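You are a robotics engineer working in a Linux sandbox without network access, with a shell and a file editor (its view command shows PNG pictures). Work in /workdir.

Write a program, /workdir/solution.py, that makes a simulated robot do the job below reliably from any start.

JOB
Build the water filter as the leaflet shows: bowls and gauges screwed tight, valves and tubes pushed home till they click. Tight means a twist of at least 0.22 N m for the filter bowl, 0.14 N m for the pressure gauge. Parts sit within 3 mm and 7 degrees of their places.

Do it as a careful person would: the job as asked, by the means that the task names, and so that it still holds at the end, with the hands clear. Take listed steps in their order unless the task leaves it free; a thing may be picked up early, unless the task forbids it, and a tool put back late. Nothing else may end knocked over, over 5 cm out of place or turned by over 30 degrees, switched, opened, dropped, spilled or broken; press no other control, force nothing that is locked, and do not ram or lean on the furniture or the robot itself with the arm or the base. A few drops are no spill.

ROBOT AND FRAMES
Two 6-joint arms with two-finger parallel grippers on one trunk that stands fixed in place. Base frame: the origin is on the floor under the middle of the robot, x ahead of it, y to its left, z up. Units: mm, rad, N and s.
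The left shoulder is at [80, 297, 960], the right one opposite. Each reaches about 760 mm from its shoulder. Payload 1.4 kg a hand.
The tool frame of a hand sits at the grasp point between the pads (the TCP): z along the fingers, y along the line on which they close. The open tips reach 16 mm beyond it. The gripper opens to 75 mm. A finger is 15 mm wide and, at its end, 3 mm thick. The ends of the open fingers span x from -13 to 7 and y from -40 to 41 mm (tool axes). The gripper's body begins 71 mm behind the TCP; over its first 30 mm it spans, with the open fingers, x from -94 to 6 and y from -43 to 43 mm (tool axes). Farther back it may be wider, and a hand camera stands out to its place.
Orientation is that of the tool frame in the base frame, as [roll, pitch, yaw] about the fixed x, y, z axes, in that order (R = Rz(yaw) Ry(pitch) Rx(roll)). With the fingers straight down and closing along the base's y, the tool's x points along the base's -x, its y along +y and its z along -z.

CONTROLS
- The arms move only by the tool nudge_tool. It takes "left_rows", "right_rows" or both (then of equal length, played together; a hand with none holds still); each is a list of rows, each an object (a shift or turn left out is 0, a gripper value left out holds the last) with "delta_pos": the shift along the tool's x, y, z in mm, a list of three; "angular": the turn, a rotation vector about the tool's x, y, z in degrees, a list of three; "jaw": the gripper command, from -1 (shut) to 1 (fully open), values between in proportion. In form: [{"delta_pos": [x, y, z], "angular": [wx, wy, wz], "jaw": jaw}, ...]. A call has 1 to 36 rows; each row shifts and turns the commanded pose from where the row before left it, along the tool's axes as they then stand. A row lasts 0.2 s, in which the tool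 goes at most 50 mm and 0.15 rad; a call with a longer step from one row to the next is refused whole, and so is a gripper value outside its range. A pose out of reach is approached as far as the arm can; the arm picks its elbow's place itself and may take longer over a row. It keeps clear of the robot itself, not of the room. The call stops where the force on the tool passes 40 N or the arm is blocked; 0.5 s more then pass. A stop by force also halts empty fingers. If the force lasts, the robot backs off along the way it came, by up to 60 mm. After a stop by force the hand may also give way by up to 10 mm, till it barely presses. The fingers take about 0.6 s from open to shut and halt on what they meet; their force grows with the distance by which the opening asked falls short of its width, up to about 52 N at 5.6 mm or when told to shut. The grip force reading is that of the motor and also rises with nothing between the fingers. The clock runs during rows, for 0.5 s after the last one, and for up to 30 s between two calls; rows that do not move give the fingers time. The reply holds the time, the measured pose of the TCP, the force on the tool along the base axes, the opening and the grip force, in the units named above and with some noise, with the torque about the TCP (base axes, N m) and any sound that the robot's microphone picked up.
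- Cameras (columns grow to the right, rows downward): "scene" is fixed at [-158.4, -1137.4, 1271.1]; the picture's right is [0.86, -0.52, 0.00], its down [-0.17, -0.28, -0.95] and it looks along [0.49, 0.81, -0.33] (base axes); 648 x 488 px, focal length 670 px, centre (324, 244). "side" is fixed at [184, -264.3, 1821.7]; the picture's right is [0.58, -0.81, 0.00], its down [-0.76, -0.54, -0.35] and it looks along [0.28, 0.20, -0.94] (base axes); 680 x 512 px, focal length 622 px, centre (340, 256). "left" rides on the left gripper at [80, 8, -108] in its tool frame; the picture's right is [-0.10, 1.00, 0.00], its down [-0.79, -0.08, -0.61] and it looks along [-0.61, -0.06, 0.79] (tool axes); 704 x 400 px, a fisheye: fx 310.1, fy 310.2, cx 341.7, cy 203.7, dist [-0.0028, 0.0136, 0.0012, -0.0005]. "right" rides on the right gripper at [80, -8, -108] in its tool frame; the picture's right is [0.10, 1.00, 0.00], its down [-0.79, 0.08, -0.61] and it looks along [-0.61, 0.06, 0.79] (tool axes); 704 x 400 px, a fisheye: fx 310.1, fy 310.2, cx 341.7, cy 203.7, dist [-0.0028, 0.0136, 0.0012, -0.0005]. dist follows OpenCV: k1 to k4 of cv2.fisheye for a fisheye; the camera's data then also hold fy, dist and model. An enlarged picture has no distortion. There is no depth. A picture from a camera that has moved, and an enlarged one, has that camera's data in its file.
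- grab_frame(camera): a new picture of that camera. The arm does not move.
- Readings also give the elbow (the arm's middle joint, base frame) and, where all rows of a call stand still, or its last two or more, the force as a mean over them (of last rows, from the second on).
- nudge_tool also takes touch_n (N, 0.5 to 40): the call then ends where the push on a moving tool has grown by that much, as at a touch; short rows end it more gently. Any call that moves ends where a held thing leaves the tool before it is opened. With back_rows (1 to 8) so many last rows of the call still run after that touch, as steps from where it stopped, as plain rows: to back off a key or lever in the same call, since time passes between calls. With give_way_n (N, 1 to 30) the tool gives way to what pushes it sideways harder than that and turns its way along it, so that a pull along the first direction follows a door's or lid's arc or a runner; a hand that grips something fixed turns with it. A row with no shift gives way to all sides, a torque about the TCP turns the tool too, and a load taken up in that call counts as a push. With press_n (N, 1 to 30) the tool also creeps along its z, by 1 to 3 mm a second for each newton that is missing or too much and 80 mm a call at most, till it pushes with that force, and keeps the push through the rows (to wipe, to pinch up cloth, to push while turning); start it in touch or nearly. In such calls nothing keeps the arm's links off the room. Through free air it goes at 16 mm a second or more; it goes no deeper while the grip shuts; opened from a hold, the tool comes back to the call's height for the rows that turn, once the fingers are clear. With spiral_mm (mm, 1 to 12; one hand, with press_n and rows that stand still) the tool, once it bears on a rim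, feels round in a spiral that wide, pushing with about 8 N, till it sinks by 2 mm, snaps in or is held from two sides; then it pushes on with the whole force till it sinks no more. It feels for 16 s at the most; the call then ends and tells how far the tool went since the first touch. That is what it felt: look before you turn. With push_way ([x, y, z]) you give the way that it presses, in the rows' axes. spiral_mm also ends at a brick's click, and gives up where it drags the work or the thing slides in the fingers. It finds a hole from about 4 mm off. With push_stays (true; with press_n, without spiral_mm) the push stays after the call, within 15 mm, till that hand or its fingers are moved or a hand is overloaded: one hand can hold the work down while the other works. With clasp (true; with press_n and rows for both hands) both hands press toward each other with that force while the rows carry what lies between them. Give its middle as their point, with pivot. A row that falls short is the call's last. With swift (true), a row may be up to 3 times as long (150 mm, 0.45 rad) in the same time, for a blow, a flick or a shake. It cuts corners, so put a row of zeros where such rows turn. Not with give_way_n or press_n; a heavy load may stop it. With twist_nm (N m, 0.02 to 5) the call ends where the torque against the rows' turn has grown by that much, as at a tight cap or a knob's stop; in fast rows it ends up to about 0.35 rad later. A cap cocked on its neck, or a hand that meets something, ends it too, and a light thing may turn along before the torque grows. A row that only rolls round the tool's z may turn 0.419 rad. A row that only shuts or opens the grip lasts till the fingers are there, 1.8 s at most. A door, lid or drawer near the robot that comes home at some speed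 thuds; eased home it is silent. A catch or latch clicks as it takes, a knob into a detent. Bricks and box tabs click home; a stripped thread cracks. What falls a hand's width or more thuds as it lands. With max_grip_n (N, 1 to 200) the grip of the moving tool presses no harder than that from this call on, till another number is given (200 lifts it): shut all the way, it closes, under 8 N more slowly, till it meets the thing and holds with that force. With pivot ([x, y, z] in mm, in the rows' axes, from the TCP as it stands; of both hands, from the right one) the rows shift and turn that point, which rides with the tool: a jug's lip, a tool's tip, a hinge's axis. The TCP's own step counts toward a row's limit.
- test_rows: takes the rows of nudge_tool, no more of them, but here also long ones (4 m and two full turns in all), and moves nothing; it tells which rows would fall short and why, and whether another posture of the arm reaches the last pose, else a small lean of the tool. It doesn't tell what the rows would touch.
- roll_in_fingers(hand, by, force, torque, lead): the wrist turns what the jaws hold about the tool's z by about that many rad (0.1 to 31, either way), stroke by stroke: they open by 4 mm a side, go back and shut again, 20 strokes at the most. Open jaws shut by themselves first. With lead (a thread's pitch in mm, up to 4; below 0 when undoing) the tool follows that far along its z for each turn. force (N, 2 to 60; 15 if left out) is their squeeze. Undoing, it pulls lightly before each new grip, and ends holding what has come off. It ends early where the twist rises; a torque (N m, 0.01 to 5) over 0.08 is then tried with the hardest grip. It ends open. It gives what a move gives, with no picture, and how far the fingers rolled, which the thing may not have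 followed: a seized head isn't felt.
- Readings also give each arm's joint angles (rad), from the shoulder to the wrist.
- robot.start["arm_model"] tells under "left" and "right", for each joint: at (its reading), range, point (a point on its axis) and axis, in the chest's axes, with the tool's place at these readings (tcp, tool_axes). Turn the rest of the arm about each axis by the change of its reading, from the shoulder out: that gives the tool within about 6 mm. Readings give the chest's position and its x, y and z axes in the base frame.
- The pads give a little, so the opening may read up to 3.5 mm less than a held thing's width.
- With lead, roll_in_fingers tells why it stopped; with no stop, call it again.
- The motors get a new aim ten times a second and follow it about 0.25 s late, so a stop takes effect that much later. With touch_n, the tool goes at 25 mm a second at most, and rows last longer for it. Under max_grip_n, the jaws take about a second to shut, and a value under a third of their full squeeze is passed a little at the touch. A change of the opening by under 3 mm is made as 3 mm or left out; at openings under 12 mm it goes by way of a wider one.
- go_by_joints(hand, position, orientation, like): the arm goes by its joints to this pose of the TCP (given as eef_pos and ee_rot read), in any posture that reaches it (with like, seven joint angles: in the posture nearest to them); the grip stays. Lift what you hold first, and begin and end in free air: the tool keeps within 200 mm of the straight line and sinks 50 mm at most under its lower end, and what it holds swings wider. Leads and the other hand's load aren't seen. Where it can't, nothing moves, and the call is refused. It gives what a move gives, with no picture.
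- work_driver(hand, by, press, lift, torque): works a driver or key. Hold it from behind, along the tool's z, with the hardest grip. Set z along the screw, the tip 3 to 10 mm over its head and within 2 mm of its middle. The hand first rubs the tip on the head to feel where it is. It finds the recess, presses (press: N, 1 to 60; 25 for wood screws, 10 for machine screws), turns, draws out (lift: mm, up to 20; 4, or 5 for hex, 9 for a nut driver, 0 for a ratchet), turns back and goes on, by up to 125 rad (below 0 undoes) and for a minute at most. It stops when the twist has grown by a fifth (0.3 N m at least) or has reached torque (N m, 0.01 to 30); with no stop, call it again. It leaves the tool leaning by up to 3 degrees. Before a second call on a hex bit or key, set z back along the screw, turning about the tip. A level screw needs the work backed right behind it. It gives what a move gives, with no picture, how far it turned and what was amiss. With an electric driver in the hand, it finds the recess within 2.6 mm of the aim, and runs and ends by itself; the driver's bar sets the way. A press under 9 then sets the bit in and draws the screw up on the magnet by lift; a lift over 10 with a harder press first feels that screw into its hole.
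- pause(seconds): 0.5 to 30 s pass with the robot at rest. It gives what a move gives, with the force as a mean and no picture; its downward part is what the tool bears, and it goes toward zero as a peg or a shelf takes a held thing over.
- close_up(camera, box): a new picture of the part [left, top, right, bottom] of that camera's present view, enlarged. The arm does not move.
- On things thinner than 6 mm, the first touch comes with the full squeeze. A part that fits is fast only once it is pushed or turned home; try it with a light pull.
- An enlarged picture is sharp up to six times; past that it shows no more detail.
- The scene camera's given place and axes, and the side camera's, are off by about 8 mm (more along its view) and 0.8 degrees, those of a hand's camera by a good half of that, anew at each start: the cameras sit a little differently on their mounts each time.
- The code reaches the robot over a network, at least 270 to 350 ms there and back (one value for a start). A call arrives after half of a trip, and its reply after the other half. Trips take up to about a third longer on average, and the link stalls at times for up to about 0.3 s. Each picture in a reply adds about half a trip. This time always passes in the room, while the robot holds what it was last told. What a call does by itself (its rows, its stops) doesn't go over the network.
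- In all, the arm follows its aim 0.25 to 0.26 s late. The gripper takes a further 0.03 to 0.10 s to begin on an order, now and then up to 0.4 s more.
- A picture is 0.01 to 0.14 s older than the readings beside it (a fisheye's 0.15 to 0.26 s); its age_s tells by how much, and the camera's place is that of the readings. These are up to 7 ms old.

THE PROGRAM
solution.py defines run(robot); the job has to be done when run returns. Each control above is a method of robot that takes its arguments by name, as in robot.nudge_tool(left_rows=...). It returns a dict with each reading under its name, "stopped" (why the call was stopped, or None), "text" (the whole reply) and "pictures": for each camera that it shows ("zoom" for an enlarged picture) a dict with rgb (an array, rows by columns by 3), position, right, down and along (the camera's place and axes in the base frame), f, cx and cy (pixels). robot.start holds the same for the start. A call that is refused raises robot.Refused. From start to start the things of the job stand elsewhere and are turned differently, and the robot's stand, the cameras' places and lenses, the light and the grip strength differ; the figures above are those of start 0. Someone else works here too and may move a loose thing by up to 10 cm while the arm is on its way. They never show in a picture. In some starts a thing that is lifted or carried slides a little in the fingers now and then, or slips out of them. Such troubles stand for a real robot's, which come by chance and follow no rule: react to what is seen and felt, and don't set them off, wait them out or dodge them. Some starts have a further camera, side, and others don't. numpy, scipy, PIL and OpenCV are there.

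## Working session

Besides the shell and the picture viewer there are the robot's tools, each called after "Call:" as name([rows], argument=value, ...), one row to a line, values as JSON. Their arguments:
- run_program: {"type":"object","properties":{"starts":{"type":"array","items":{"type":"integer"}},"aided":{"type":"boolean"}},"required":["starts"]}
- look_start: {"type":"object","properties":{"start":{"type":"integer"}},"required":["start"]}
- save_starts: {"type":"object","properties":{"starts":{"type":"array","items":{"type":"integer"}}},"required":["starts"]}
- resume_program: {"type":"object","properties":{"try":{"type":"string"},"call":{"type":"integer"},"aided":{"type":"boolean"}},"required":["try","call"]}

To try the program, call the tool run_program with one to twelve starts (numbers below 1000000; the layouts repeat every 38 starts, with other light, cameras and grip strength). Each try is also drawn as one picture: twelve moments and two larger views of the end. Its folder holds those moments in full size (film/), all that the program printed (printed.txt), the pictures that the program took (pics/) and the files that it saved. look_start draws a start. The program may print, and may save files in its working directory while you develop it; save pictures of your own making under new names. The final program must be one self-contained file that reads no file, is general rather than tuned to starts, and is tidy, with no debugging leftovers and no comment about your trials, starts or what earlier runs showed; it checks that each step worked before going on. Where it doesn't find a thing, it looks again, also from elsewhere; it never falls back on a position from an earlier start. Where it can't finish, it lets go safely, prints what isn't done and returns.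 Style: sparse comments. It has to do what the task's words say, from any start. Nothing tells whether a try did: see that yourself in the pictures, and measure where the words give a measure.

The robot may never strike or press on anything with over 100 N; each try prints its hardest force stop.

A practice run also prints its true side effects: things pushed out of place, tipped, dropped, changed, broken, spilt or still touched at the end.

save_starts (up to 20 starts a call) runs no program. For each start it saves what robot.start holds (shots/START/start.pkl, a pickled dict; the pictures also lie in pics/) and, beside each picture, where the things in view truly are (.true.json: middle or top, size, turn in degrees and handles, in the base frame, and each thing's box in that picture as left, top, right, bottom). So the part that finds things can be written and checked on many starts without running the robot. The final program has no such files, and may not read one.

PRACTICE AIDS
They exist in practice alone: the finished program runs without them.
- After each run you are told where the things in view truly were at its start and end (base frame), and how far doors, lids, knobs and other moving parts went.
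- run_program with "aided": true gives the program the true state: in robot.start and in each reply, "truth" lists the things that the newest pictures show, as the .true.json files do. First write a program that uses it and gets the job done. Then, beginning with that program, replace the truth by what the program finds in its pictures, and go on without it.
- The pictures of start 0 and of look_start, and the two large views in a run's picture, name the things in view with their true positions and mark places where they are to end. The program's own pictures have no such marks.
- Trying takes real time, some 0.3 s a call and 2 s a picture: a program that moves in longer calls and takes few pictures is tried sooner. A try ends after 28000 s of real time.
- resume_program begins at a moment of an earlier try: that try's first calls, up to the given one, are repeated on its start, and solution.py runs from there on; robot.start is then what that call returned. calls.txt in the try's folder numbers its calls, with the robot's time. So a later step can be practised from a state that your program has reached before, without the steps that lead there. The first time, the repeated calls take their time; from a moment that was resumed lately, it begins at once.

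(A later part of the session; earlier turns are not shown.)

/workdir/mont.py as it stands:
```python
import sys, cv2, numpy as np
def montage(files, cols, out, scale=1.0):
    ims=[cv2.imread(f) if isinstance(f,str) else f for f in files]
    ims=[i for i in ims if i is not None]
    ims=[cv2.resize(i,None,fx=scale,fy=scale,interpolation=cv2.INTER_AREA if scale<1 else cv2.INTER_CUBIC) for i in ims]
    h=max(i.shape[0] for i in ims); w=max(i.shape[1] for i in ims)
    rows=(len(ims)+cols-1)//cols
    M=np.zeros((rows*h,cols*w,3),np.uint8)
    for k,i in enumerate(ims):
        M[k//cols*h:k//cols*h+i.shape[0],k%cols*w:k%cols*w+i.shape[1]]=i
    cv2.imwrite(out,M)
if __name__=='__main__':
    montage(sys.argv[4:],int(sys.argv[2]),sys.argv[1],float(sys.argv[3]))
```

View /tmp/m1.png

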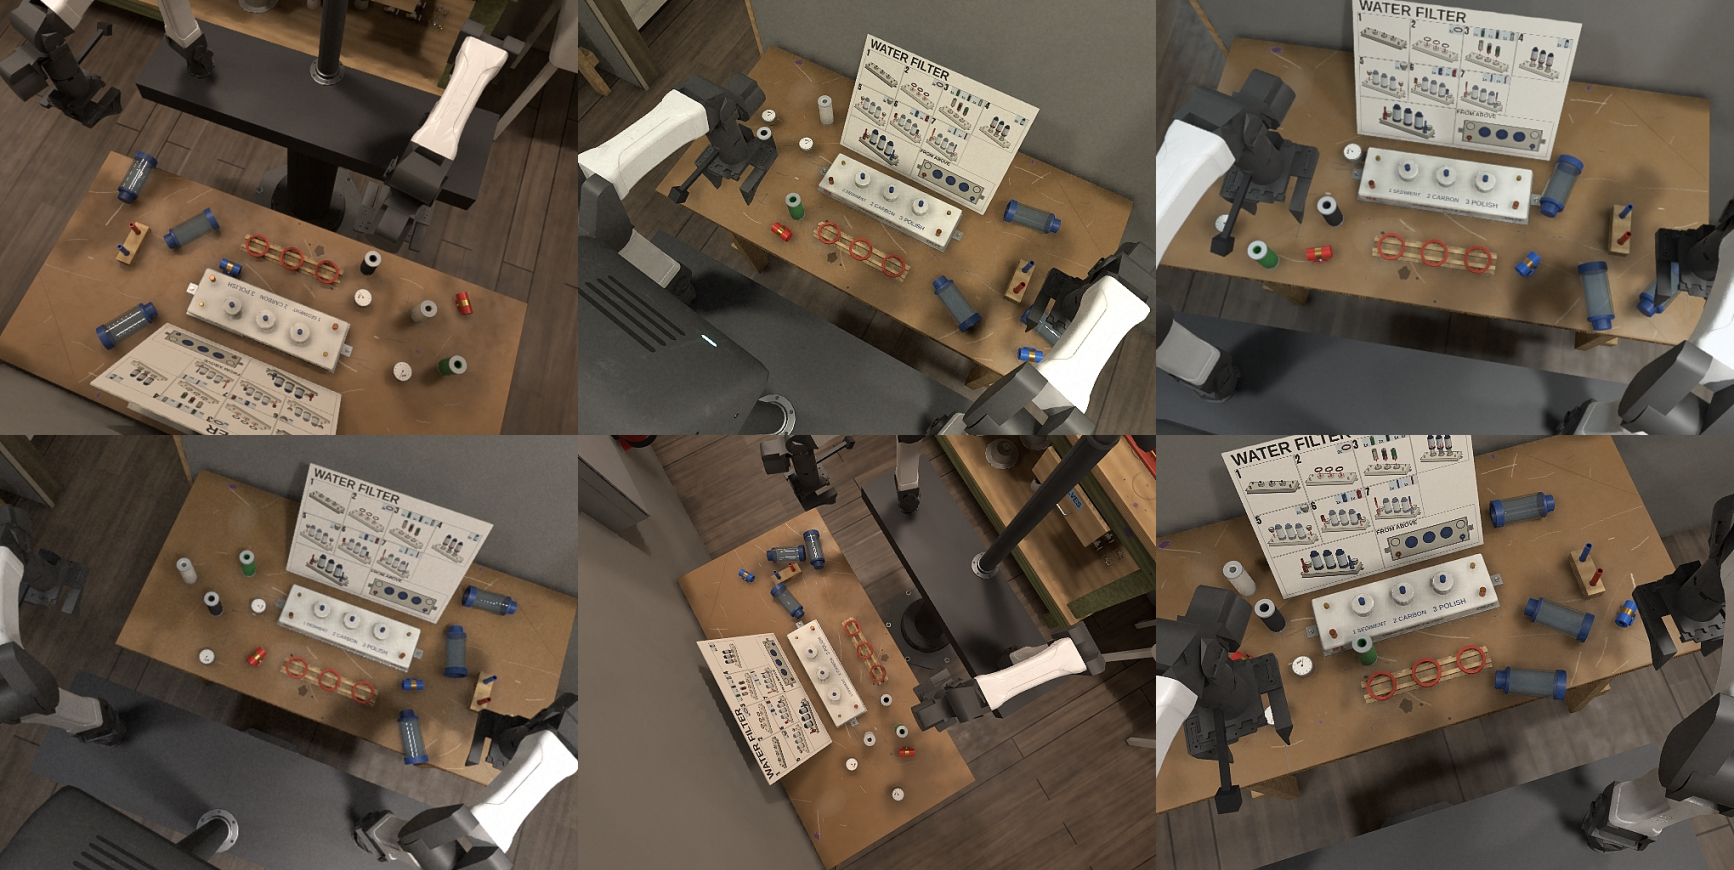

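View /tmp/m2.png

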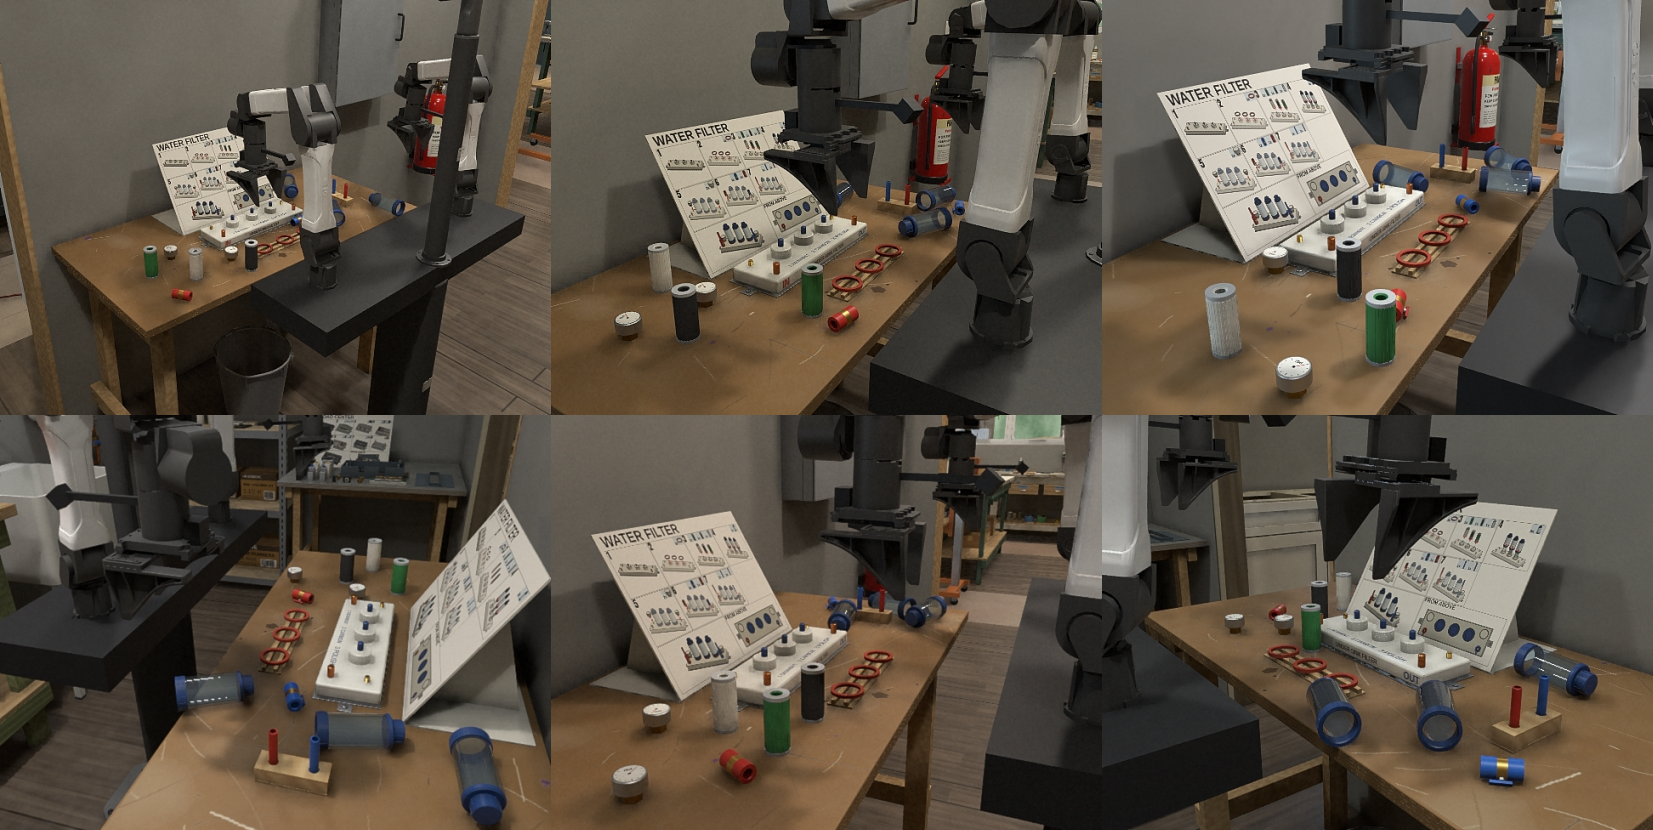

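```bash
cd /workdir; cat > tab.py <<'EOF'
import pickle, sys, glob, json, numpy as np
for s in sorted(int(p.split('/')[1]) for p in glob.glob('shots/*')):
    d=pickle.load(open(f'shots/{s}/start.pkl','rb'))
    T={}
    for f in glob.glob(f'shots/{s}/pics/*.true.json'):
        for t in json.load(open(f))['things']:
            T[(t['name'],tuple(t['centre']))]=t
    print(s,'L',d['left_eef_pos'],'R',d['right_eef_pos'],'chest',d['chest position'], {k:v['rgb'].shape[:2] for k,v in d['pictures'].items()}, d['pictures']['left']['f'])
    print('   ',' '.join(f"{''.join(w[:3] for w in k[0].split())}({k[1][0]:.0f},{k[1][1]:.0f},{k[1][2]:.0f};{t['yaw']:.0f},{t['tilt']})" for k,t in sorted(T.items())))
    print('   ',sorted(set((k[0].split()[1],tuple(t['size'])) for k,t in T.items())) if s in (0,1,5) else '')
EOF
python3 tab.py
```

```text
0 L [306.9, 250.9, 982.8] R [284.9, -419.8, 983.0] chest [-0.1, -0.0, 959.9] {'scene': (488, 648), 'right': (400, 704), 'left': (400, 704), 'side': (512, 680)} 310.1
    bowgas(415,-103,755;-90,0) bowgas(415,-15,755;-90,0) bowgas(415,73,755;-90,0) carcar(364,328,782;160,0) filbow(372,-457,767;25,91) filbow(429,-338,767;-175,91) filbow(761,-331,767;51,91) inltub(492,-380,781;-90,0) inlval(576,281,751;-152,90) outtub(548,-380,781;-90,0) outval(481,-471,751;135,90) polcar(474,238,782;-152,0) pregau(401,182,757;7,0) pregau(632,356,757;103,0) sedcar(530,405,782;81,0)
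    [('bowl', (56.0, 56.0, 127.0)), ('cartridge', (35.0, 35.0, 85.0)), ('gasket', (56.0, 56.0, 6.0)), ('gauge', (40.0, 40.0, 34.0)), ('tube', (13.0, 13.0, 75.0)), ('valve', (26.0, 34.0, 48.0))]
1 L [304.5, 252.1, 983.0] R [297.3, -395.3, 981.2] chest [-0.1, 0.1, 959.9] {'scene': (488, 648), 'right': (400, 704), 'left': (400, 704), 'side': (512, 680)} 310.1
    bowgas(415,-3,755;-90,0) bowgas(415,85,755;-90,0) bowgas(415,173,755;-90,0) carcar(368,260,782;-136,0) filbow(368,-351,767;0,91) filbow(441,-165,767;-39,91) filbow(691,-197,767;144,91) inltub(492,-280,781;-90,0) inlval(371,490,751;-59,90) outtub(548,-280,781;-90,0) outval(489,-42,751;-2,90) polcar(519,492,782;-70,0) pregau(446,270,757;8,0) pregau(567,399,757;127,0) sedcar(430,405,782;173,0)
    [('bowl', (56.0, 56.0, 127.0)), ('cartridge', (35.0, 35.0, 85.0)), ('gasket', (56.0, 56.0, 6.0)), ('gauge', (40.0, 40.0, 34.0)), ('tube', (13.0, 13.0, 75.0)), ('valve', (26.0, 34.0, 48.0))]
2 L [279.8, 279.1, 982.9] R [302.9, -381.6, 980.6] chest [-0.0, 0.0, 959.9] {'scene': (488, 648), 'right': (400, 704), 'left': (400, 704), 'side': (512, 680)} 310.1
    bowgas(365,-53,755;-90,0) bowgas(365,35,755;-90,0) bowgas(365,123,755;-90,0) carcar(500,386,782;-176,0) filbow(351,-217,767;61,91) filbow(393,-431,767;-105,91) filbow(632,-299,767;-82,91) inltub(442,-330,781;-90,0) inlval(316,227,751;-9,90) outtub(498,-330,781;-90,0) outval(328,-411,751;19,90) polcar(377,223,782;-150,0) pregau(550,298,757;110,0) pregau(578,433,757;112,0) sedcar(658,301,782;30,0)
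    
3 L [324.0, 226.9, 1009.2] R [282.2, -428.4, 981.4] chest [-0.1, 0.1, 959.9] {'scene': (488, 648), 'right': (400, 704), 'left': (400, 704), 'side': (512, 680)} 310.1
    bowgas(365,-103,755;-90,0) bowgas(365,-15,755;-90,0) bowgas(365,73,755;-90,0) carcar(409,202,782;-73,0) filbow(324,-341,767;-166,91) filbow(361,-469,767;143,91) filbow(539,-248,767;163,91) inltub(442,-380,781;-90,0) inlval(327,213,751;-163,90) outtub(498,-380,781;-90,0) outval(370,-205,751;-128,90) polcar(301,312,782;3,0) pregau(356,412,757;0,0) pregau(551,189,757;-168,0) sedcar(477,387,782;-14,0)
    
4 L [255.7, 463.9, 982.2] R [262.3, -456.1, 982.8] chest [0.1, -0.0, 959.9] {'scene': (488, 648), 'right': (400, 704), 'left': (400, 704), 'side': (512, 680)} 310.1
    bowgas(365,-203,755;-90,0) bowgas(365,-115,755;-90,0) bowgas(365,-27,755;-90,0) carcar(438,226,782;125,0) filbow(303,-347,767;29,91) filbow(547,-388,767;15,91) filbow(706,-436,767;-85,91) inltub(442,-480,781;-90,0) inlval(354,76,751;-114,90) outtub(498,-480,781;-90,0) outval(431,-313,751;22,90) polcar(572,187,782;-152,0) pregau(307,192,757;-63,0) pregau(479,121,757;8,0) sedcar(496,327,782;-36,0)
    
5 L [286.4, 272.7, 983.0] R [295.0, -401.1, 981.4] chest [0.0, 0.2, 960.1] {'scene': (488, 648), 'right': (400, 704), 'left': (400, 704), 'side': (512, 680)} 310.1
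    bowgas(415,-53,755;-90,0) bowgas(415,35,755;-90,0) bowgas(415,123,755;-90,0) carcar(439,212,782;-110,0) filbow(394,-354,767;74,91) filbow(488,-391,767;-26,91) filbow(559,-236,767;102,91) inltub(492,-330,781;-90,0) inlval(462,392,751;-118,90) outtub(548,-330,781;-90,0) outval(646,-396,751;30,90) polcar(445,320,782;108,0) pregau(552,487,757;52,0) pregau(634,335,757;-124,0) sedcar(544,292,782;-32,0)
    [('bowl', (56.0, 56.0, 127.0)), ('cartridge', (35.0, 35.0, 85.0)), ('gasket', (56.0, 56.0, 6.0)), ('gauge', (40.0, 40.0, 34.0)), ('tube', (13.0, 13.0, 75.0)), ('valve', (26.0, 34.0, 48.0))]
6 L [304.3, 136.8, 1018.0] R [253.1, -468.5, 1009.3] chest [-0.1, -0.0, 960.2] {'scene': (488, 648), 'right': (400, 704), 'left': (400, 704), 'side': (512, 680)} 310.1
    bowgas(415,-203,755;-90,0) bowgas(415,-115,755;-90,0) bowgas(415,-27,755;-90,0) carcar(599,138,782;45,0) filbow(338,-291,767;67,91) filbow(444,-387,767;50,91) filbow(692,-404,767;-93,91) inltub(492,-480,781;-90,0) inlval(537,208,751;-48,90) outtub(548,-480,781;-90,0) outval(414,-526,751;-138,90) polcar(481,-16,782;107,0) pregau(414,172,757;-76,0) pregau(490,104,757;116,0) sedcar(694,180,782;-81,0)
    
7 L [292.9, 161.6, 983.1] R [265.3, -453.2, 1024.1] chest [-0.0, 0.1, 959.9] {'scene': (488, 648), 'right': (400, 704), 'left': (400, 704), 'side': (512, 680)} 310.1
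    bowgas(415,-203,755;-90,0) bowgas(415,-115,755;-90,0) bowgas(415,-27,755;-90,0) carcar(524,335,782;-158,0) filbow(409,-325,767;-119,91) filbow(552,-557,767;136,91) filbow(733,-458,767;-7,91) inltub(492,-480,781;-90,0) inlval(424,55,751;-126,90) outtub(548,-480,781;-90,0) outval(394,-509,751;-26,90) polcar(490,143,782;-36,0) pregau(323,221,757;-59,0) pregau(664,250,757;129,0) sedcar(410,288,782;60,0)
    
8 L [265.9, 69.9, 1011.3] R [304.2, -137.4, 1003.9] chest [-0.0, 0.2, 960.1] {'scene': (488, 648), 'right': (400, 704), 'left': (400, 704), 'side': (512, 680)} 310.1
    bowgas(415,-203,755;-90,0) bowgas(415,-115,755;-90,0) bowgas(415,-27,755;-90,0) carcar(486,-98,782;34,0) filbow(376,-311,767;5,91) filbow(500,-366,767;68,91) filbow(647,-377,767;-10,91) inltub(492,-480,781;-90,0) inlval(326,223,751;114,90) outtub(548,-480,781;-90,0) outval(379,-486,751;87,90) polcar(403,251,782;-63,0) pregau(451,47,757;174,0) pregau(544,333,757;116,0) sedcar(749,152,782;-134,0)
    
9 L [332.1, 328.3, 983.2] R [297.1, -398.1, 981.1] chest [0.1, -0.1, 960.0] {'scene': (488, 648), 'right': (400, 704), 'left': (400, 704), 'side': (512, 680)} 310.1
    bowgas(415,-53,755;-90,0) bowgas(415,35,755;-90,0) bowgas(415,123,755;-90,0) carcar(418,222,782;2,0) filbow(399,-422,767;-133,91) filbow(550,-217,767;-24,91) filbow(688,-281,767;64,91) inltub(492,-330,781;-90,0) inlval(710,326,751;-92,90) outtub(548,-330,781;-90,0) outval(484,-42,751;-173,90) polcar(664,442,782;-134,0) pregau(449,359,757;1,0) pregau(584,375,757;19,0) sedcar(547,271,782;92,0)
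    
10 L [229.2, 493.8, 1016.2] R [285.0, -423.7, 1011.0] chest [0.1, 0.0, 960.0] {'scene': (488, 648), 'right': (400, 704), 'left': (400, 704), 'side': (512, 680)} 310.1
    bowgas(415,-103,755;-90,0) bowgas(415,-15,755;-90,0) bowgas(415,73,755;-90,0) carcar(438,269,782;-159,0) filbow(417,-200,767;15,91) filbow(545,-308,767;-20,91) filbow(675,-309,767;146,91) inltub(492,-380,781;-90,0) inlval(574,469,751;-99,90) outtub(548,-380,781;-90,0) outval(386,-303,751;-98,90) polcar(508,269,782;-126,0) pregau(602,305,757;74,0) pregau(736,283,757;-166,0) sedcar(467,189,782;-72,0)
    
11 L [345.5, 314.2, 983.2] R [292.7, -404.0, 982.3] chest [-0.1, 0.1, 960.2] {'scene': (488, 648), 'right': (400, 704), 'left': (400, 704), 'side': (512, 680)} 310.1
    bowgas(415,-3,755;-90,0) bowgas(415,85,755;-90,0) bowgas(415,173,755;-90,0) carcar(480,68,782;-175,0) filbow(336,-302,766;131,89) filbow(583,-352,767;173,91) filbow(702,-225,767;-169,91) inltub(492,-280,781;-90,0) inlval(534,376,751;-167,90) outtub(548,-280,781;-90,0) outval(542,-182,751;14,90) polcar(424,265,782;133,0) pregau(429,437,757;180,0) pregau(470,356,757;98,0) sedcar(384,332,782;-134,0)
    
```

```bash
cd /workdir; cat > solution.py <<'EOF'
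import numpy as np, time, pickle, os
from scipy.spatial.transform import Rotation as Rot
def run(robot):
    s = robot.start
    print(os.getcwd())
    def show(tag, r, t0):
        print('##', tag, round(time.time()-t0,2), 's real; pics', list(r['pictures'].keys()), 'stopped', r['stopped'])
        print(r['text'])
    t0=time.time(); r=robot.nudge_tool(left_rows=[{}]); show('zero', r, t0); print(r.keys())
    for k in range(3):
        r=robot.nudge_tool(left_rows=[{}]); print(r['left_eef_pos'], r['left_ee_rot'])
    for d in ([1,0,0],[1,0,0],[1,0,0],[1,0,0],[-1,0,0],[-1,0,0],[-1,0,0],[-1,0,0],[0,1,0],[0,1,0],[0,1,0],[0,-1,0],[0,-1,0],[0,-1,0],[0,0,-20],[0,0,0],[0,0,20],[0,0,0]):
        r=robot.nudge_tool(left_rows=[{'delta_pos':d}]); print(d, r['left_eef_pos'], r['left_ee_rot'], r['left_contact_force'], r['time'])
    t0=time.time(); r=robot.go_by_joints(hand='left', position=[480,100,950], orientation=[np.pi,0,np.pi]); show('gbj', r, t0)
    t0=time.time(); r=robot.grab_frame(camera='left'); show('grab', r, t0)
    print({k:v for k,v in r['pictures']['left'].items() if k!='rgb'})
    t0=time.time(); r=robot.close_up(camera='left', box=[176,100,528,300]); show('zoom', r, t0)
    print({k:(v if k!='rgb' else v.shape) for k,v in r['pictures']['zoom'].items()})
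    t0=time.time(); r=robot.close_up(camera='left', box=[76,0,628,400]); show('zoom', r, t0)
    print({k:(v if k!='rgb' else v.shape) for k,v in r['pictures']['zoom'].items()})
    t0=time.time(); r=robot.close_up(camera='left', box=[200,100,300,200]); show('zoom', r, t0)
    print({k:(v if k!='rgb' else v.shape) for k,v in r['pictures']['zoom'].items()})
    t0=time.time(); r=robot.test_rows(left_rows=[{'delta_pos':[-500,0,0]}]); show('test', r, t0)
    t0=time.time(); r=robot.pause(seconds=1); show('pause', r, t0)
    t0=time.time(); r=robot.nudge_tool(left_rows=[{'jaw':-1}]); show('shut', r, t0)
    t0=time.time(); r=robot.grab_frame(camera='left'); show('grab', r, t0)
    t0=time.time(); r=robot.nudge_tool(left_rows=[{'delta_pos':[0,-3,0]}]*36); show('long', r, t0)
    pickle.dump(1, open('test.pkl','wb'))
EOF
```

```text
(no output)
```

Call:
run_program(starts=[0], aided=true)

```text
start 0: the program crashed; ended at 24 s after 23 calls; force stops 0; side effects: none; picture: runs/003_start0/film.png
truly, at the start (base frame, mm): bowl gasket middle [415.0, 73.0, 755.0], turned -90.0 degrees; sediment cartridge middle [530.0, 405.0, 782.0], turned 81.0 degrees; bowl gasket middle [415.0, -15.0, 755.0], turned -90.0 degrees; carbon cartridge middle [364.0, 328.0, 782.0], turned 160.0 degrees; bowl gasket middle [415.0, -103.0, 755.0], turned -90.0 degrees; polishing cartridge middle [474.0, 238.0, 782.0], turned -152.0 degrees; filter bowl middle [761.0, -331.0, 767.0], turned 51.0 degrees; filter bowl middle [372.0, -457.0, 767.0], turned 25.0 degrees; filter bowl middle [429.0, -338.0, 767.0], turned -175.0 degrees; pressure gauge middle [401.0, 182.0, 757.0], turned 7.0 degrees; inlet valve middle [576.0, 281.0, 751.0], turned -152.0 degrees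; inlet tube middle [492.0, -380.0, 781.0], turned -90.0 degrees; pressure gauge middle [632.0, 356.0, 757.0], turned 103.0 degrees; outlet valve middle [481.0, -471.0, 751.0], turned 135.0 degrees; outlet tube middle [548.0, -380.0, 781.0], turned -90.0 degrees
truly, at the end (base frame, mm): bowl gasket middle [415.0, 73.0, 755.0], turned -90.0 degrees; sediment cartridge middle [530.0, 405.0, 782.0], turned 81.0 degrees; bowl gasket middle [415.0, -15.0, 755.0], turned -90.0 degrees; carbon cartridge middle [364.0, 328.0, 782.0], turned 160.0 degrees; bowl gasket middle [415.0, -103.0, 755.0], turned -90.0 degrees; polishing cartridge middle [474.0, 238.0, 782.0], turned -152.0 degrees; filter bowl middle [761.0, -331.0, 767.0], turned 51.0 degrees; filter bowl middle [372.0, -457.0, 767.0], turned 25.0 degrees; filter bowl middle [429.0, -338.0, 767.0], turned -175.0 degrees; pressure gauge middle [401.0, 182.0, 757.0], turned 7.0 degrees; inlet valve middle [576.0, 281.0, 751.0], turned -152.0 degrees; inlet tube middle [492.0, -380.0, 781.0], turned -90.0 degrees; pressure gauge middle [632.0, 356.0, 757.0], turned 103.0 degrees; outlet valve middle [481.0, -471.0, 751.0], turned 135.0 degrees; outlet tube middle [548.0, -380.0, 781.0], turned -90.0 degrees
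force', 'right_mean force', 'right_torque', 'right_finger_gap', 'right_grasp_force', 'right_joint angles', 'right_elbow', "left joints allow a turn about the tool's z of", 'chest position', 'chest axes', 'truth', 'pictures'])
[307.0, 250.9, 982.8] [3.136, 0.005, 3.131]
[307.0, 250.9, 982.8] [3.136, 0.005, 3.131]
[306.9, 250.9, 982.8] [3.136, 0.005, 3.131]
[1, 0, 0] [305.9, 250.5, 982.3] [3.136, 0.003, 3.129] [4.4, -0.4, 2.4] 5.3
[1, 0, 0] [305.8, 250.9, 982.7] [3.136, 0.005, 3.131] [5.0, -0.4, 1.6] 6.4
[1, 0, 0] [303.6, 250.9, 982.5] [3.136, 0.003, 3.129] [4.3, -0.2, 2.1] 7.4
[1, 0, 0] [303.1, 250.5, 982.2] [3.136, 0.002, 3.128] [5.6, -0.1, 1.6] 8.5
[-1, 0, 0] [303.0, 250.7, 982.4] [3.136, 0.002, 3.128] [2.3, -0.7, 0.2] 9.6
[-1, 0, 0] [303.3, 251.2, 982.2] [3.137, 0.002, 3.13] [-1.3, 0.2, -0.8] 10.7
[-1, 0, 0] [304.4, 250.9, 983.0] [3.136, 0.005, 3.13] [-4.2, 0.6, -2.0] 11.7
[-1, 0, 0] [305.7, 250.4, 983.0] [3.136, 0.006, 3.127] [-4.4, 1.6, -1.8] 12.8
[0, 1, 0] [306.0, 251.6, 982.8] [3.136, 0.007, 3.133] [-2.5, -0.8, 0.5] 13.8
[0, 1, 0] [306.1, 252.1, 982.9] [3.136, 0.005, 3.135] [-3.4, -0.3, -1.5] 14.9
[0, 1, 0] [306.2, 253.4, 983.0] [3.137, 0.007, 3.138] [1.8, -1.6, 1.2] 16.0
[0, -1, 0] [306.0, 253.1, 982.6] [3.136, 0.005, 3.136] [1.3, -0.5, 2.7] 17.0
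[0, -1, 0] [305.8, 252.2, 982.4] [3.137, 0.005, 3.135] [-4.5, 0.0, -1.4] 18.1
[0, -1, 0] [305.7, 251.2, 982.8] [3.136, 0.005, 3.131] [2.9, 0.4, 1.9] 19.1
[0, 0, -20] [307.8, 250.8, 1000.4] [3.138, 0.016, 3.131] [-0.4, 0.9, -2.3] 20.2
[0, 0, 0] [305.0, 251.7, 1001.3] [3.137, 0.005, 3.131] [-0.5, 0.2, -2.7] 21.4
[0, 0, 20] [302.2, 251.9, 985.0] [3.135, -0.009, 3.133] [2.9, 0.0, 1.8] 22.5
[0, 0, 0] [304.2, 252.1, 983.5] [3.136, 0.0, 3.133] [4.1, -1.0, 2.0] 23.7
Traceback (most recent call last):
  File "solution.py", line 14, in run
    t0=time.time(); r=robot.go_by_joints(hand='left', position=[480,100,950], orientation=[np.pi,0,np.pi]); show('gbj', r, t0)
                      ~~~~~~~~~~~~~~~~~~^^^^^^^^^^^^^^^^^^^^^^^^^^^^^^^^^^^^^^^^^^^^^^^^^^^^^^^^^^^^^^^^^^
Refused: it found no way there; nothing moved
```

```bash
cd /workdir; head -32 runs/003_start0/printed.txt | cut -c1-600; ls runs/003_start0/pics | head -20
```

```text
/workdir/runs/003_start0
## zero 0.48 s real; pics [] stopped None
time: 1.0
left_eef_pos: [307.0, 250.9, 982.8]
left_ee_rot: [3.136, 0.005, 3.131]
left_contact_force: [-0.4, -0.3, 0.3]
left_mean force: [0.12, 0.14, 0.04]
left_torque: [0.02, 0.0, -0.01]
left_finger_gap: 74.9
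left_grasp_force: 0.0
left_joint angles: [0.173, 0.082, 0.0, 1.728, 1.326, 1.576, 0.161]
left_elbow: [101.0, 293.0, 1223.1]
right_eef_pos: [284.8, -419.8, 982.9]
right_ee_rot: [-3.138, -0.012, 3.131]
right_contact_force: [-0.6, 0.3, -0.4]
right_mean force: [-0.26, -0.13, 0.05]
right_torque: [0.01, 0.0, 0.0]
right_finger_gap: 74.9
right_grasp_force: 0.0
right_joint angles: [-0.417, 0.094, 0.0, 1.717, 1.34, 1.578, -0.407]
right_elbow: [101.0, -318.0, 1223.0]
left joints allow a turn about the tool's z of: [2.269, -1.92]
chest position: [-0.1, -0.0, 959.9]
chest axes: [[1.0, 0.0, 0.0], [0.0, 1.0, 0.0], [0.0, 0.0, 1.0]]
dict_keys(['stopped', 'text', 'time', 'left_eef_pos', 'left_ee_rot', 'left_contact_force', 'left_mean force', 'left_torque', 'left_finger_gap', 'left_grasp_force', 'left_joint angles', 'left_elbow', 'right_eef_pos', 'right_ee_rot', 'right_contact_force', 'right_mean force', 'right_torque', 'right_finger_gap', 'right_grasp_force', 'right_joint angles', 'right_elbow', "left joints allow a turn about the tool's z of", 'chest position', 'chest axes', 'truth', 'pictures'])
[307.0, 250.9, 982.8] [3.136, 0.005, 3.131]
[307.0, 250.9, 982.8] [3.136, 0.005, 3.131]
[306.9, 250.9, 982.8] [3.136, 0.005, 3.131]
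[1, 0, 0] [305.9, 250.5, 982.3] [3.136, 0.003, 3.129] [4.4, -0.4, 2.4] 5.3
[1, 0, 0] [305.8, 250.9, 982.7] [3.136, 0.005, 3.131] [5.0, -0.4, 1.6] 6.4
[1, 0, 0] [303.6, 250.9, 982.5] [3.136, 0.003, 3.129] [4.3, -0.2, 2.1] 7.4
[1, 0, 0] [303.1, 250.5, 982.2] [3.136, 0.002, 3.128] [5.6, -0.1, 1.6] 8.5
000_left.json
000_left.png
000_right.json
000_right.png
000_scene.json
000_scene.png
000_side.json
000_side.png
```

```bash
mkdir -p /workdir/dev; cd /workdir/dev; cat > kin0.py <<'EOF'
import numpy as np, pickle
from scipy.spatial.transform import Rotation as Rot
def unit(v):
    v=np.asarray(v,float); return v/np.linalg.norm(v,axis=-1,keepdims=True)
def rot(v): return Rot.from_rotvec(v).as_matrix()
def pose(R,p):
    T=np.eye(4); T[:3,:3]=R; T[:3,3]=p; return T
def inv(T):
    return pose(T[:3,:3].T,-T[:3,:3].T@T[:3,3])
def Rz(a): return rot([0,0,a])
def Ry(a): return rot([0,a,0])
def Rx(a): return rot([a,0,0])
DOWN=np.diag([-1.,1,-1])
L1,L2,BEND,L3,L4,OFF,SH=264.0,252.3,0.2403,74.0,166.4,44.0,20.0
SIGN={'left':np.array([-1,1,1,1,1,1.]),'right':np.array([1,1,1,1,-1,-1.])}
BASE={'left':np.array([60,300,960.]),'right':np.array([60,-300,960.])}
def toq(hand,j):
    q=np.array(j)[[0,1,3,4,5,6]]-[0,0,0,0,np.pi/2,0]
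    return q*SIGN[hand]
def fk(hand,q):
    R=Rz(q[0]); p=BASE[hand]+R@[SH,0,0]
    R=R@Ry(q[1]); p=p+R@[0,0,L1]
    R=R@Ry(q[2]); p=p+R@Ry(-BEND)@[0,0,L2]
    R=R@Ry(q[3]); p=p+R@[0,0,L3]
    R=R@Rx(-q[4])@Rz(-q[5]); p=p+R@[OFF,0,L4]
    return pose(R,p)
LO=np.array([-2.5,-1.536,0.3,-1.536,-1.53,-2.059]); HI=np.array([2.5,2.059,3.054,1.536,1.53,2.059])
def ik(hand,T):
    R=T[:3,:3]; W=T[:3,3]-R@[OFF,0,L4]-BASE[hand]
    q0=np.arctan2(W[1],W[0]); M=Rz(-q0)@R
    phi=np.arctan2(M[0,2],M[2,2])%(2*np.pi); q4=np.arcsin(M[1,2])
    q5=np.arctan2(-M[1,0],M[1,1])
    r=np.hypot(W[0],W[1])-SH-L3*np.sin(phi); z=W[2]-L3*np.cos(phi)
    c=(r*r+z*z-L1*L1-L2*L2)/(2*L1*L2)
    if abs(c)>1: return None
    e=np.arccos(c); q1=np.arctan2(r,z)-np.arctan2(L2*np.sin(e),L1+L2*c)
    q=np.array([q0,q1,e+BEND,phi-q1-e-BEND,q4,q5])
    return q if np.all(q>LO) and np.all(q<HI) else None
def read(r,hand): return pose(Rot.from_euler('xyz',r[hand+'_ee_rot']).as_matrix(),r[hand+'_eef_pos'])
class A:
    def __init__(s,robot,hand):
        s.robot=robot; s.hand=hand; s.r=robot.start; s.cmd=read(s.r,hand)
    @property
    def T(s): return read(s.r,s.hand)
    def play(s,poses,jaw=None,**kw):
        for i in range(0,len(poses),36):
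            rows=[]
            for T in poses[i:i+36]:
                D=inv(s.cmd)@T; s.cmd=T
                rows.append({'delta_pos':D[:3,3].tolist(),'angular':np.degrees(Rot.from_matrix(D[:3,:3]).as_rotvec()).tolist()})
                if jaw is not None: rows[-1]['jaw']=jaw
            s.r=s.robot.nudge_tool(**{s.hand+'_rows':rows},**kw)
            if s.r['stopped']: print('STOP',s.r['stopped']); s.cmd=s.T; break
        return s.r
    def go(s,T,still=3):
        q0=ik(s.hand,s.cmd); q1=ik(s.hand,T)
        if q1 is None: print('unreachable',T[:3,3]); return None
        n=2
        while True:
            u=np.linspace(0,1,n+1); u=u*u*(3-2*u)
            P=[fk(s.hand,q0+(q1-q0)*t) for t in u]
            D=[inv(a)@b for a,b in zip(P,P[1:])]
            if max(np.linalg.norm(d[:3,3]) for d in D)<40 and max(Rot.from_matrix(d[:3,:3]).magnitude() for d in D)<0.14: break
            n+=2
        return s.play(P[1:]+[P[-1]]*still)
def tool(p,az,tilt,spin=0):
    return pose(Rz(np.radians(az))@Ry(-np.radians(tilt))@DOWN@Rz(np.radians(spin)),p)
if __name__=='__main__':
    for s in range(12):
        d=pickle.load(open(f'../shots/{s}/start.pkl','rb'))
        for h in ('left','right'):
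            m=d['arm_model'][h]
            q=toq(h,m['at']); T=fk(h,q); Tm=pose(np.array(m['tool_axes']).T,np.array(m['tcp'])+[0,0,960])
            D=inv(T)@Tm
            print(s,h,D[:3,3].round(2),Rot.from_matrix(D[:3,:3]).as_rotvec().round(4),np.abs(ik(h,T)-q).max().round(6))
EOF
python3 kin0.py | head -12
```

```text
0 left [ 0.07 -0.05 -0.03] [ 0.     -0.      0.0001] 0.0
0 right [ 0.06 -0.01 -0.08] [0.     0.0002 0.    ] 0.0
1 left [ 0.11  0.   -0.09] [-0.0001 -0.0001  0.    ] 0.0
1 right [ 0.07 -0.02 -0.01] [ 0.      0.     -0.0001] 0.0
2 left [ 0.02  0.01 -0.12] [-0.     -0.0001 -0.0001] 0.0
2 right [ 0.05 -0.03 -0.07] [ 0. -0. -0.] 0.0
3 left [ 0.06  0.04 -0.05] [-0.      0.      0.0001] 0.0
3 right [ 0.06  0.08 -0.04] [-0.      0.0002 -0.0001] 0.0
4 left [ 0.03  0.02 -0.09] [-0.     -0.     -0.0001] 0.0
4 right [ 0.09  0.07 -0.09] [-0.0001  0.      0.0001] 0.0
5 left [ 0.   -0.02 -0.1 ] [ 0.     -0.0001 -0.    ] 0.0
5 right [ 0.07 -0.01 -0.05] [ 0.      0.0001 -0.    ] 0.0
```

```bash
cd /workdir; cat > solution.py <<'EOF'
import sys, time, pickle
sys.path.insert(0,'/workdir/dev')
from kin0 import *
CAM={'left':np.array([80,8,-108.]),'right':np.array([80,-8,-108.])}
def run(robot):
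    log=[]
    arms={h:A(robot,h) for h in ('left','right')}
    home={h:arms[h].T for h in arms}
    def snap(a,box=None,cam=None,tag=''):
        t0=time.time()
        cam=cam or a.hand
        r=robot.grab_frame(camera=cam) if box is None else robot.close_up(camera=cam,box=box)
        p=list(r['pictures'].values())[0]
        log.append(dict(hand=a.hand,cam=cam,box=box,tag=tag,pic=p,r={k:v for k,v in a.r.items() if k!='pictures'},cmd=a.cmd,truth=r.get('truth')))
        print(len(log)-1,tag,cam,box,p['rgb'].shape,{k:v for k,v in p.items() if k in('f','cx','cy','along','age_s')},round(time.time()-t0,2))
    def view(a,target,az,tilt,spin,d):
        T=tool([0,0,0],az,tilt,spin); c=T[:3,:3]@CAM[a.hand]
        T[:3,3]=np.array(target)+unit(c)*d-c
        return T
    L,R=arms['left'],arms['right']
    L.go(view(L,[560,40,775],-25,-10,0,330)); snap(L)
    for b in ([176,100,528,300],[76,0,628,400],[200,100,300,200],[0,0,704,400],[312,186,371,220]): 
        try: snap(L,b)
        except robot.Refused as e: print(b,e)
    for tag,tg in (('gauge',[401,182,757]),('valve',[576,281,751]),('cart',[474,238,782]),('gasket',[415,73,755])):
        for tilt in (-25,15):
            az=np.degrees(np.arctan2(tg[1]-300,tg[0]-60))
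            if L.go(view(L,tg,az,tilt,0,330 if tilt>0 else 280)):
                snap(L,[272,164,412,244],tag=tag)
    L.go(home['left'])
    for tag,tg in (('bowl',[429,-338,767]),('bowl',[372,-457,767]),('valve',[481,-471,751]),('tubes',[520,-380,781])):
        for tilt in (-25,15):
            az=np.degrees(np.arctan2(tg[1]+300,tg[0]-60))
            if R.go(view(R,tg,az,tilt,0,330 if tilt>0 else 280)):
                snap(R,[272,164,412,244] if tag=='valve' else [202,124,482,284],tag=tag)
    L.go(tool([300,250,1050],-90,50,0))
    for sp in (0,90,-90):
        R.go(tool([330,-100,1000],0,0,sp)); snap(L,[202,44,482,284],tag='grip')
    R.play([R.cmd]*4,jaw=-1); snap(L,[202,44,482,284],tag='grip'); snap(R); snap(R,[272,164,412,244])
    print(R.r['text'])
    pickle.dump(log,open('log.pkl','wb'))
EOF
```

```text
(no output)
```

Call:
run_program(starts=[0], aided=true)

```text
start 0: the program ran to its end; ended at 45 s after 32 calls; force stops 0; side effects: none; picture: runs/004_start0/film.png
truly, at the start (base frame, mm): bowl gasket middle [415.0, 73.0, 755.0], turned -90.0 degrees; sediment cartridge middle [530.0, 405.0, 782.0], turned 81.0 degrees; bowl gasket middle [415.0, -15.0, 755.0], turned -90.0 degrees; carbon cartridge middle [364.0, 328.0, 782.0], turned 160.0 degrees; bowl gasket middle [415.0, -103.0, 755.0], turned -90.0 degrees; polishing cartridge middle [474.0, 238.0, 782.0], turned -152.0 degrees; filter bowl middle [761.0, -331.0, 767.0], turned 51.0 degrees; filter bowl middle [372.0, -457.0, 767.0], turned 25.0 degrees; filter bowl middle [429.0, -338.0, 767.0], turned -175.0 degrees; pressure gauge middle [401.0, 182.0, 757.0], turned 7.0 degrees; inlet valve middle [576.0, 281.0, 751.0], turned -152.0 degrees;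 inlet tube middle [492.0, -380.0, 781.0], turned -90.0 degrees; pressure gauge middle [632.0, 356.0, 757.0], turned 103.0 degrees; outlet valve middle [481.0, -471.0, 751.0], turned 135.0 degrees; outlet tube middle [548.0, -380.0, 781.0], turned -90.0 degrees
truly, at the end (base frame, mm): bowl gasket middle [415.0, 73.0, 755.0], turned -90.0 degrees; sediment cartridge middle [530.0, 405.0, 782.0], turned 81.0 degrees; bowl gasket middle [415.0, -15.0, 755.0], turned -90.0 degrees; carbon cartridge middle [364.0, 328.0, 782.0], turned 160.0 degrees; bowl gasket middle [415.0, -103.0, 755.0], turned -90.0 degrees; polishing cartridge middle [474.0, 238.0, 782.0], turned -152.0 degrees; filter bowl middle [761.0, -331.0, 767.0], turned 51.0 degrees; filter bowl middle [372.0, -457.0, 767.0], turned 25.0 degrees; filter bowl middle [429.0, -338.0, 767.0], turned -175.0 degrees; pressure gauge middle [401.0, 182.0, 757.0], turned 7.0 degrees; inlet valve middle [576.0, 281.0, 751.0], turned -152.0 degrees; inlet tube middle [492.0, -380.0, 781.0], turned -90.0 degrees; pressure gauge middle [632.0, 356.0, 757.0], turned 103.0 degrees; outlet valve middle [481.0, -471.0, 751.0], turned 135.0 degrees; outlet tube middle [548.0, -380.0, 781.0], turned -90.0 degrees
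 -0.6142]), 'f': 708.2, 'cx': 351.1, 'cy': 351.1, 'age_s': 0.21} 1.2
unreachable [ 342.2121631  -451.67939566  909.17534785]
11 bowl right [202, 124, 482, 284] (704, 704, 3) {'along': array([ 0.7409, -0.3011, -0.6004]), 'f': 708.2, 'cx': 351.1, 'cy': 351.1, 'age_s': 0.179} 1.39
unreachable [ 450.88110271 -468.08862851  893.17534785]
12 valve right [272, 164, 412, 244] (704, 704, 3) {'along': array([ 0.7541, -0.2383, -0.6121]), 'f': 1523.9, 'cx': 350.5, 'cy': 350.2, 'age_s': 0.191} 1.08
unreachable [ 489.94852974 -383.54022501  923.17534785]
13 tubes right [202, 124, 482, 284] (704, 704, 3) {'along': array([ 0.7926, -0.0785, -0.6047]), 'f': 708.2, 'cx': 351.1, 'cy': 351.1, 'age_s': 0.208} 1.34
unreachable [ 300.  250. 1050.]
14 grip left [202, 44, 482, 284] (704, 704, 3) {'along': array([ 0.6182, -0.0745, -0.7825]), 'f': 655.5, 'cx': 351.0, 'cy': 459.2, 'age_s': 0.202} 1.01
unreachable [ 330. -100. 1000.]
15 grip left [202, 44, 482, 284] (704, 704, 3) {'along': array([ 0.6182, -0.0745, -0.7825]), 'f': 655.5, 'cx': 351.0, 'cy': 459.2, 'age_s': 0.185} 1.08
16 grip left [202, 44, 482, 284] (704, 704, 3) {'along': array([ 0.6181, -0.0742, -0.7826]), 'f': 655.5, 'cx': 351.0, 'cy': 459.2, 'age_s': 0.186} 1.12
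17 grip left [202, 44, 482, 284] (704, 704, 3) {'along': array([ 0.618 , -0.0741, -0.7827]), 'f': 655.5, 'cx': 351.0, 'cy': 459.2, 'age_s': 0.174} 0.94
18  right None (400, 704, 3) {'along': array([-0.0574,  0.6083, -0.7916]), 'f': 310.1, 'cx': 341.7, 'cy': 203.7, 'age_s': 0.197} 1.04
19  right [272, 164, 412, 244] (704, 704, 3) {'along': array([-0.0574,  0.6083, -0.7916]), 'f': 1523.9, 'cx': 350.5, 'cy': 350.2, 'age_s': 0.21} 0.97
time: 43.6
left_eef_pos: [307.4, 250.2, 982.9]
left_ee_rot: [-3.138, 0.014, 3.122]
left_contact_force: [-1.7, -0.1, -0.4]
left_mean force: [-1.44, 0.02, -0.46]
left_torque: [-0.01, -0.01, -0.06]
left_finger_gap: 74.9
left_grasp_force: 0.1
left_joint angles: [0.171, 0.077, 0.0, 1.733, 1.319, 1.571, 0.154]
left_elbow: [100.0, 293.1, 1222.9]
right_eef_pos: [328.7, -99.9, 999.3]
right_ee_rot: [3.135, -0.002, -1.583]
right_contact_force: [3.3, 3.9, 1.3]
right_mean force: [3.45, 2.92, 0.77]
right_torque: [-0.01, 0.06, -0.03]
right_finger_gap: 0.0
right_grasp_force: 39.6
right_joint angles: [0.735, 0.367, 0.0, 1.314, 1.466, 1.567, -0.822]
right_elbow: [145.0, -223.0, 1206.0]
right joints allow a turn about the tool's z of: [2.967, -1.222]
chest position: [-0.1, -0.0, 959.9]
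chest axes: [[1.0, 0.0, 0.0], [0.0, 1.0, 0.0], [0.0, 0.0, 1.0]]
```

```bash
cd /workdir; head -18 runs/004_start0/printed.txt | cut -c1-250; ls runs/004_start0/pics/*.png | tr '\n' ' '; cat > lm.py <<'EOF'
import sys,pickle,cv2
from mont import montage
log=pickle.load(open(sys.argv[1],'rb'))
ims=[]
for i in sys.argv[4:]:
    im=log[int(i)]['pic']['rgb'][:,:,::-1].copy(); cv2.putText(im,i,(5,25),0,0.9,(0,255,255),2); ims.append(im)
montage(ims,int(sys.argv[2]),'/tmp/m.png',float(sys.argv[3]))
EOF
python3 lm.py runs/004_start0/log.pkl 3 0.7 0 1 2 3 4 5
```

```text
unreachable [485.96357714  87.33154676 949.48140366]
0  left None (400, 704, 3) {'along': array([ 0.6124, -0.0637, -0.788 ]), 'f': 310.1, 'cx': 341.7, 'cy': 203.7, 'age_s': 0.202} 0.98
1  left [176, 100, 528, 300] (704, 704, 3) {'along': array([ 0.6124, -0.0637, -0.788 ]), 'f': 528.1, 'cx': 325.9, 'cy': 359.9, 'age_s': 0.185} 1.02
2  left [76, 0, 628, 400] (704, 704, 3) {'along': array([ 0.6124, -0.0637, -0.788 ]), 'f': 228.7, 'cx': 326.3, 'cy': 359.2, 'age_s': 0.191} 0.97
3  left [200, 100, 300, 200] (704, 704, 3) {'along': array([ 0.6124, -0.0637, -0.788 ]), 'f': 1867.0, 'cx': 956.6, 'cy': 713.0, 'age_s': 0.176} 0.87
4  left [0, 0, 704, 400] (704, 704, 3) {'along': array([ 0.6124, -0.0637, -0.788 ]), 'f': 164.1, 'cx': 351.9, 'cy': 351.9, 'age_s': 0.175} 0.91
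5  left [312, 186, 371, 220] (704, 704, 3) {'along': array([ 0.6124, -0.0637, -0.788 ]), 'f': 2626.2, 'cx': 353.6, 'cy': 357.7, 'age_s': 0.194} 0.91
unreachable [376.41840668 199.6456603  899.17534785]
6 gauge left [272, 164, 412, 244] (704, 704, 3) {'along': array([ 0.7289, -0.306 , -0.6124]), 'f': 1523.9, 'cx': 350.5, 'cy': 350.2, 'age_s': 0.175} 1.27
unreachable [547.33697552 290.69820011 893.17534785]
7 valve left [272, 164, 412, 244] (704, 704, 3) {'along': array([ 0.7932, -0.0932, -0.6019]), 'f': 1523.9, 'cx': 350.5, 'cy': 350.2, 'age_s': 0.201} 1.04
unreachable [446.59854771 250.83684034 924.17534785]
8 cart left [272, 164, 412, 244] (704, 704, 3) {'along': array([ 0.7804, -0.1701, -0.6017]), 'f': 1523.9, 'cx': 350.5, 'cy': 350.2, 'age_s': 0.193} 1.13
unreachable [395.22033929  95.89954322 897.17534785]
9 gasket left [272, 164, 412, 244] (704, 704, 3) {'along': array([ 0.6355, -0.4744, -0.6092]), 'f': 1523.9, 'cx': 350.5, 'cy': 350.2, 'age_s': 0.19} 1.08
unreachable [ 399.26732815 -343.62070126  909.17534785]
10 bowl right [202, 124, 482, 284] (704, 704, 3) {'along': array([ 0.789 , -0.0183, -0.6142]), 'f': 708.2, 'cx': 351.1, 'cy': 351.1, 'age_s': 0.21} 1.2
unreachable [ 342.2121631  -451.67939566  909.17534785]
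runs/004_start0/pics/000_left.png runs/004_start0/pics/000_right.png runs/004_start0/pics/000_scene.png runs/004_start0/pics/000_side.png runs/004_start0/pics/001_left.png runs/004_start0/pics/002_zoom.png runs/004_start0/pics/003_zoom.png runs/004_start0/pics/004_zoom.png runs/004_start0/pics/005_zoom.png runs/004_start0/pics/006_zoom.png runs/004_start0/pics/009_zoom.png runs/004_start0/pics/011_zoom.png runs/004_start0/pics/014_zoom.png runs/004_start0/pics/016_zoom.png runs/004_start0/pics/020_zoom.png runs/004_start0/pics/023_zoom.png runs/004_start0/pics/025_zoom.png runs/004_start0/pics/028_zoom.png runs/004_start0/pics/030_zoom.png runs/004_start0/pics/031_zoom.png runs/004_start0/pics/035_zoom.png runs/004_start0/pics/037_zoom.png runs/004_start0/pics/038_right.png runs/004_start0/pics/039_zoom.png 
```

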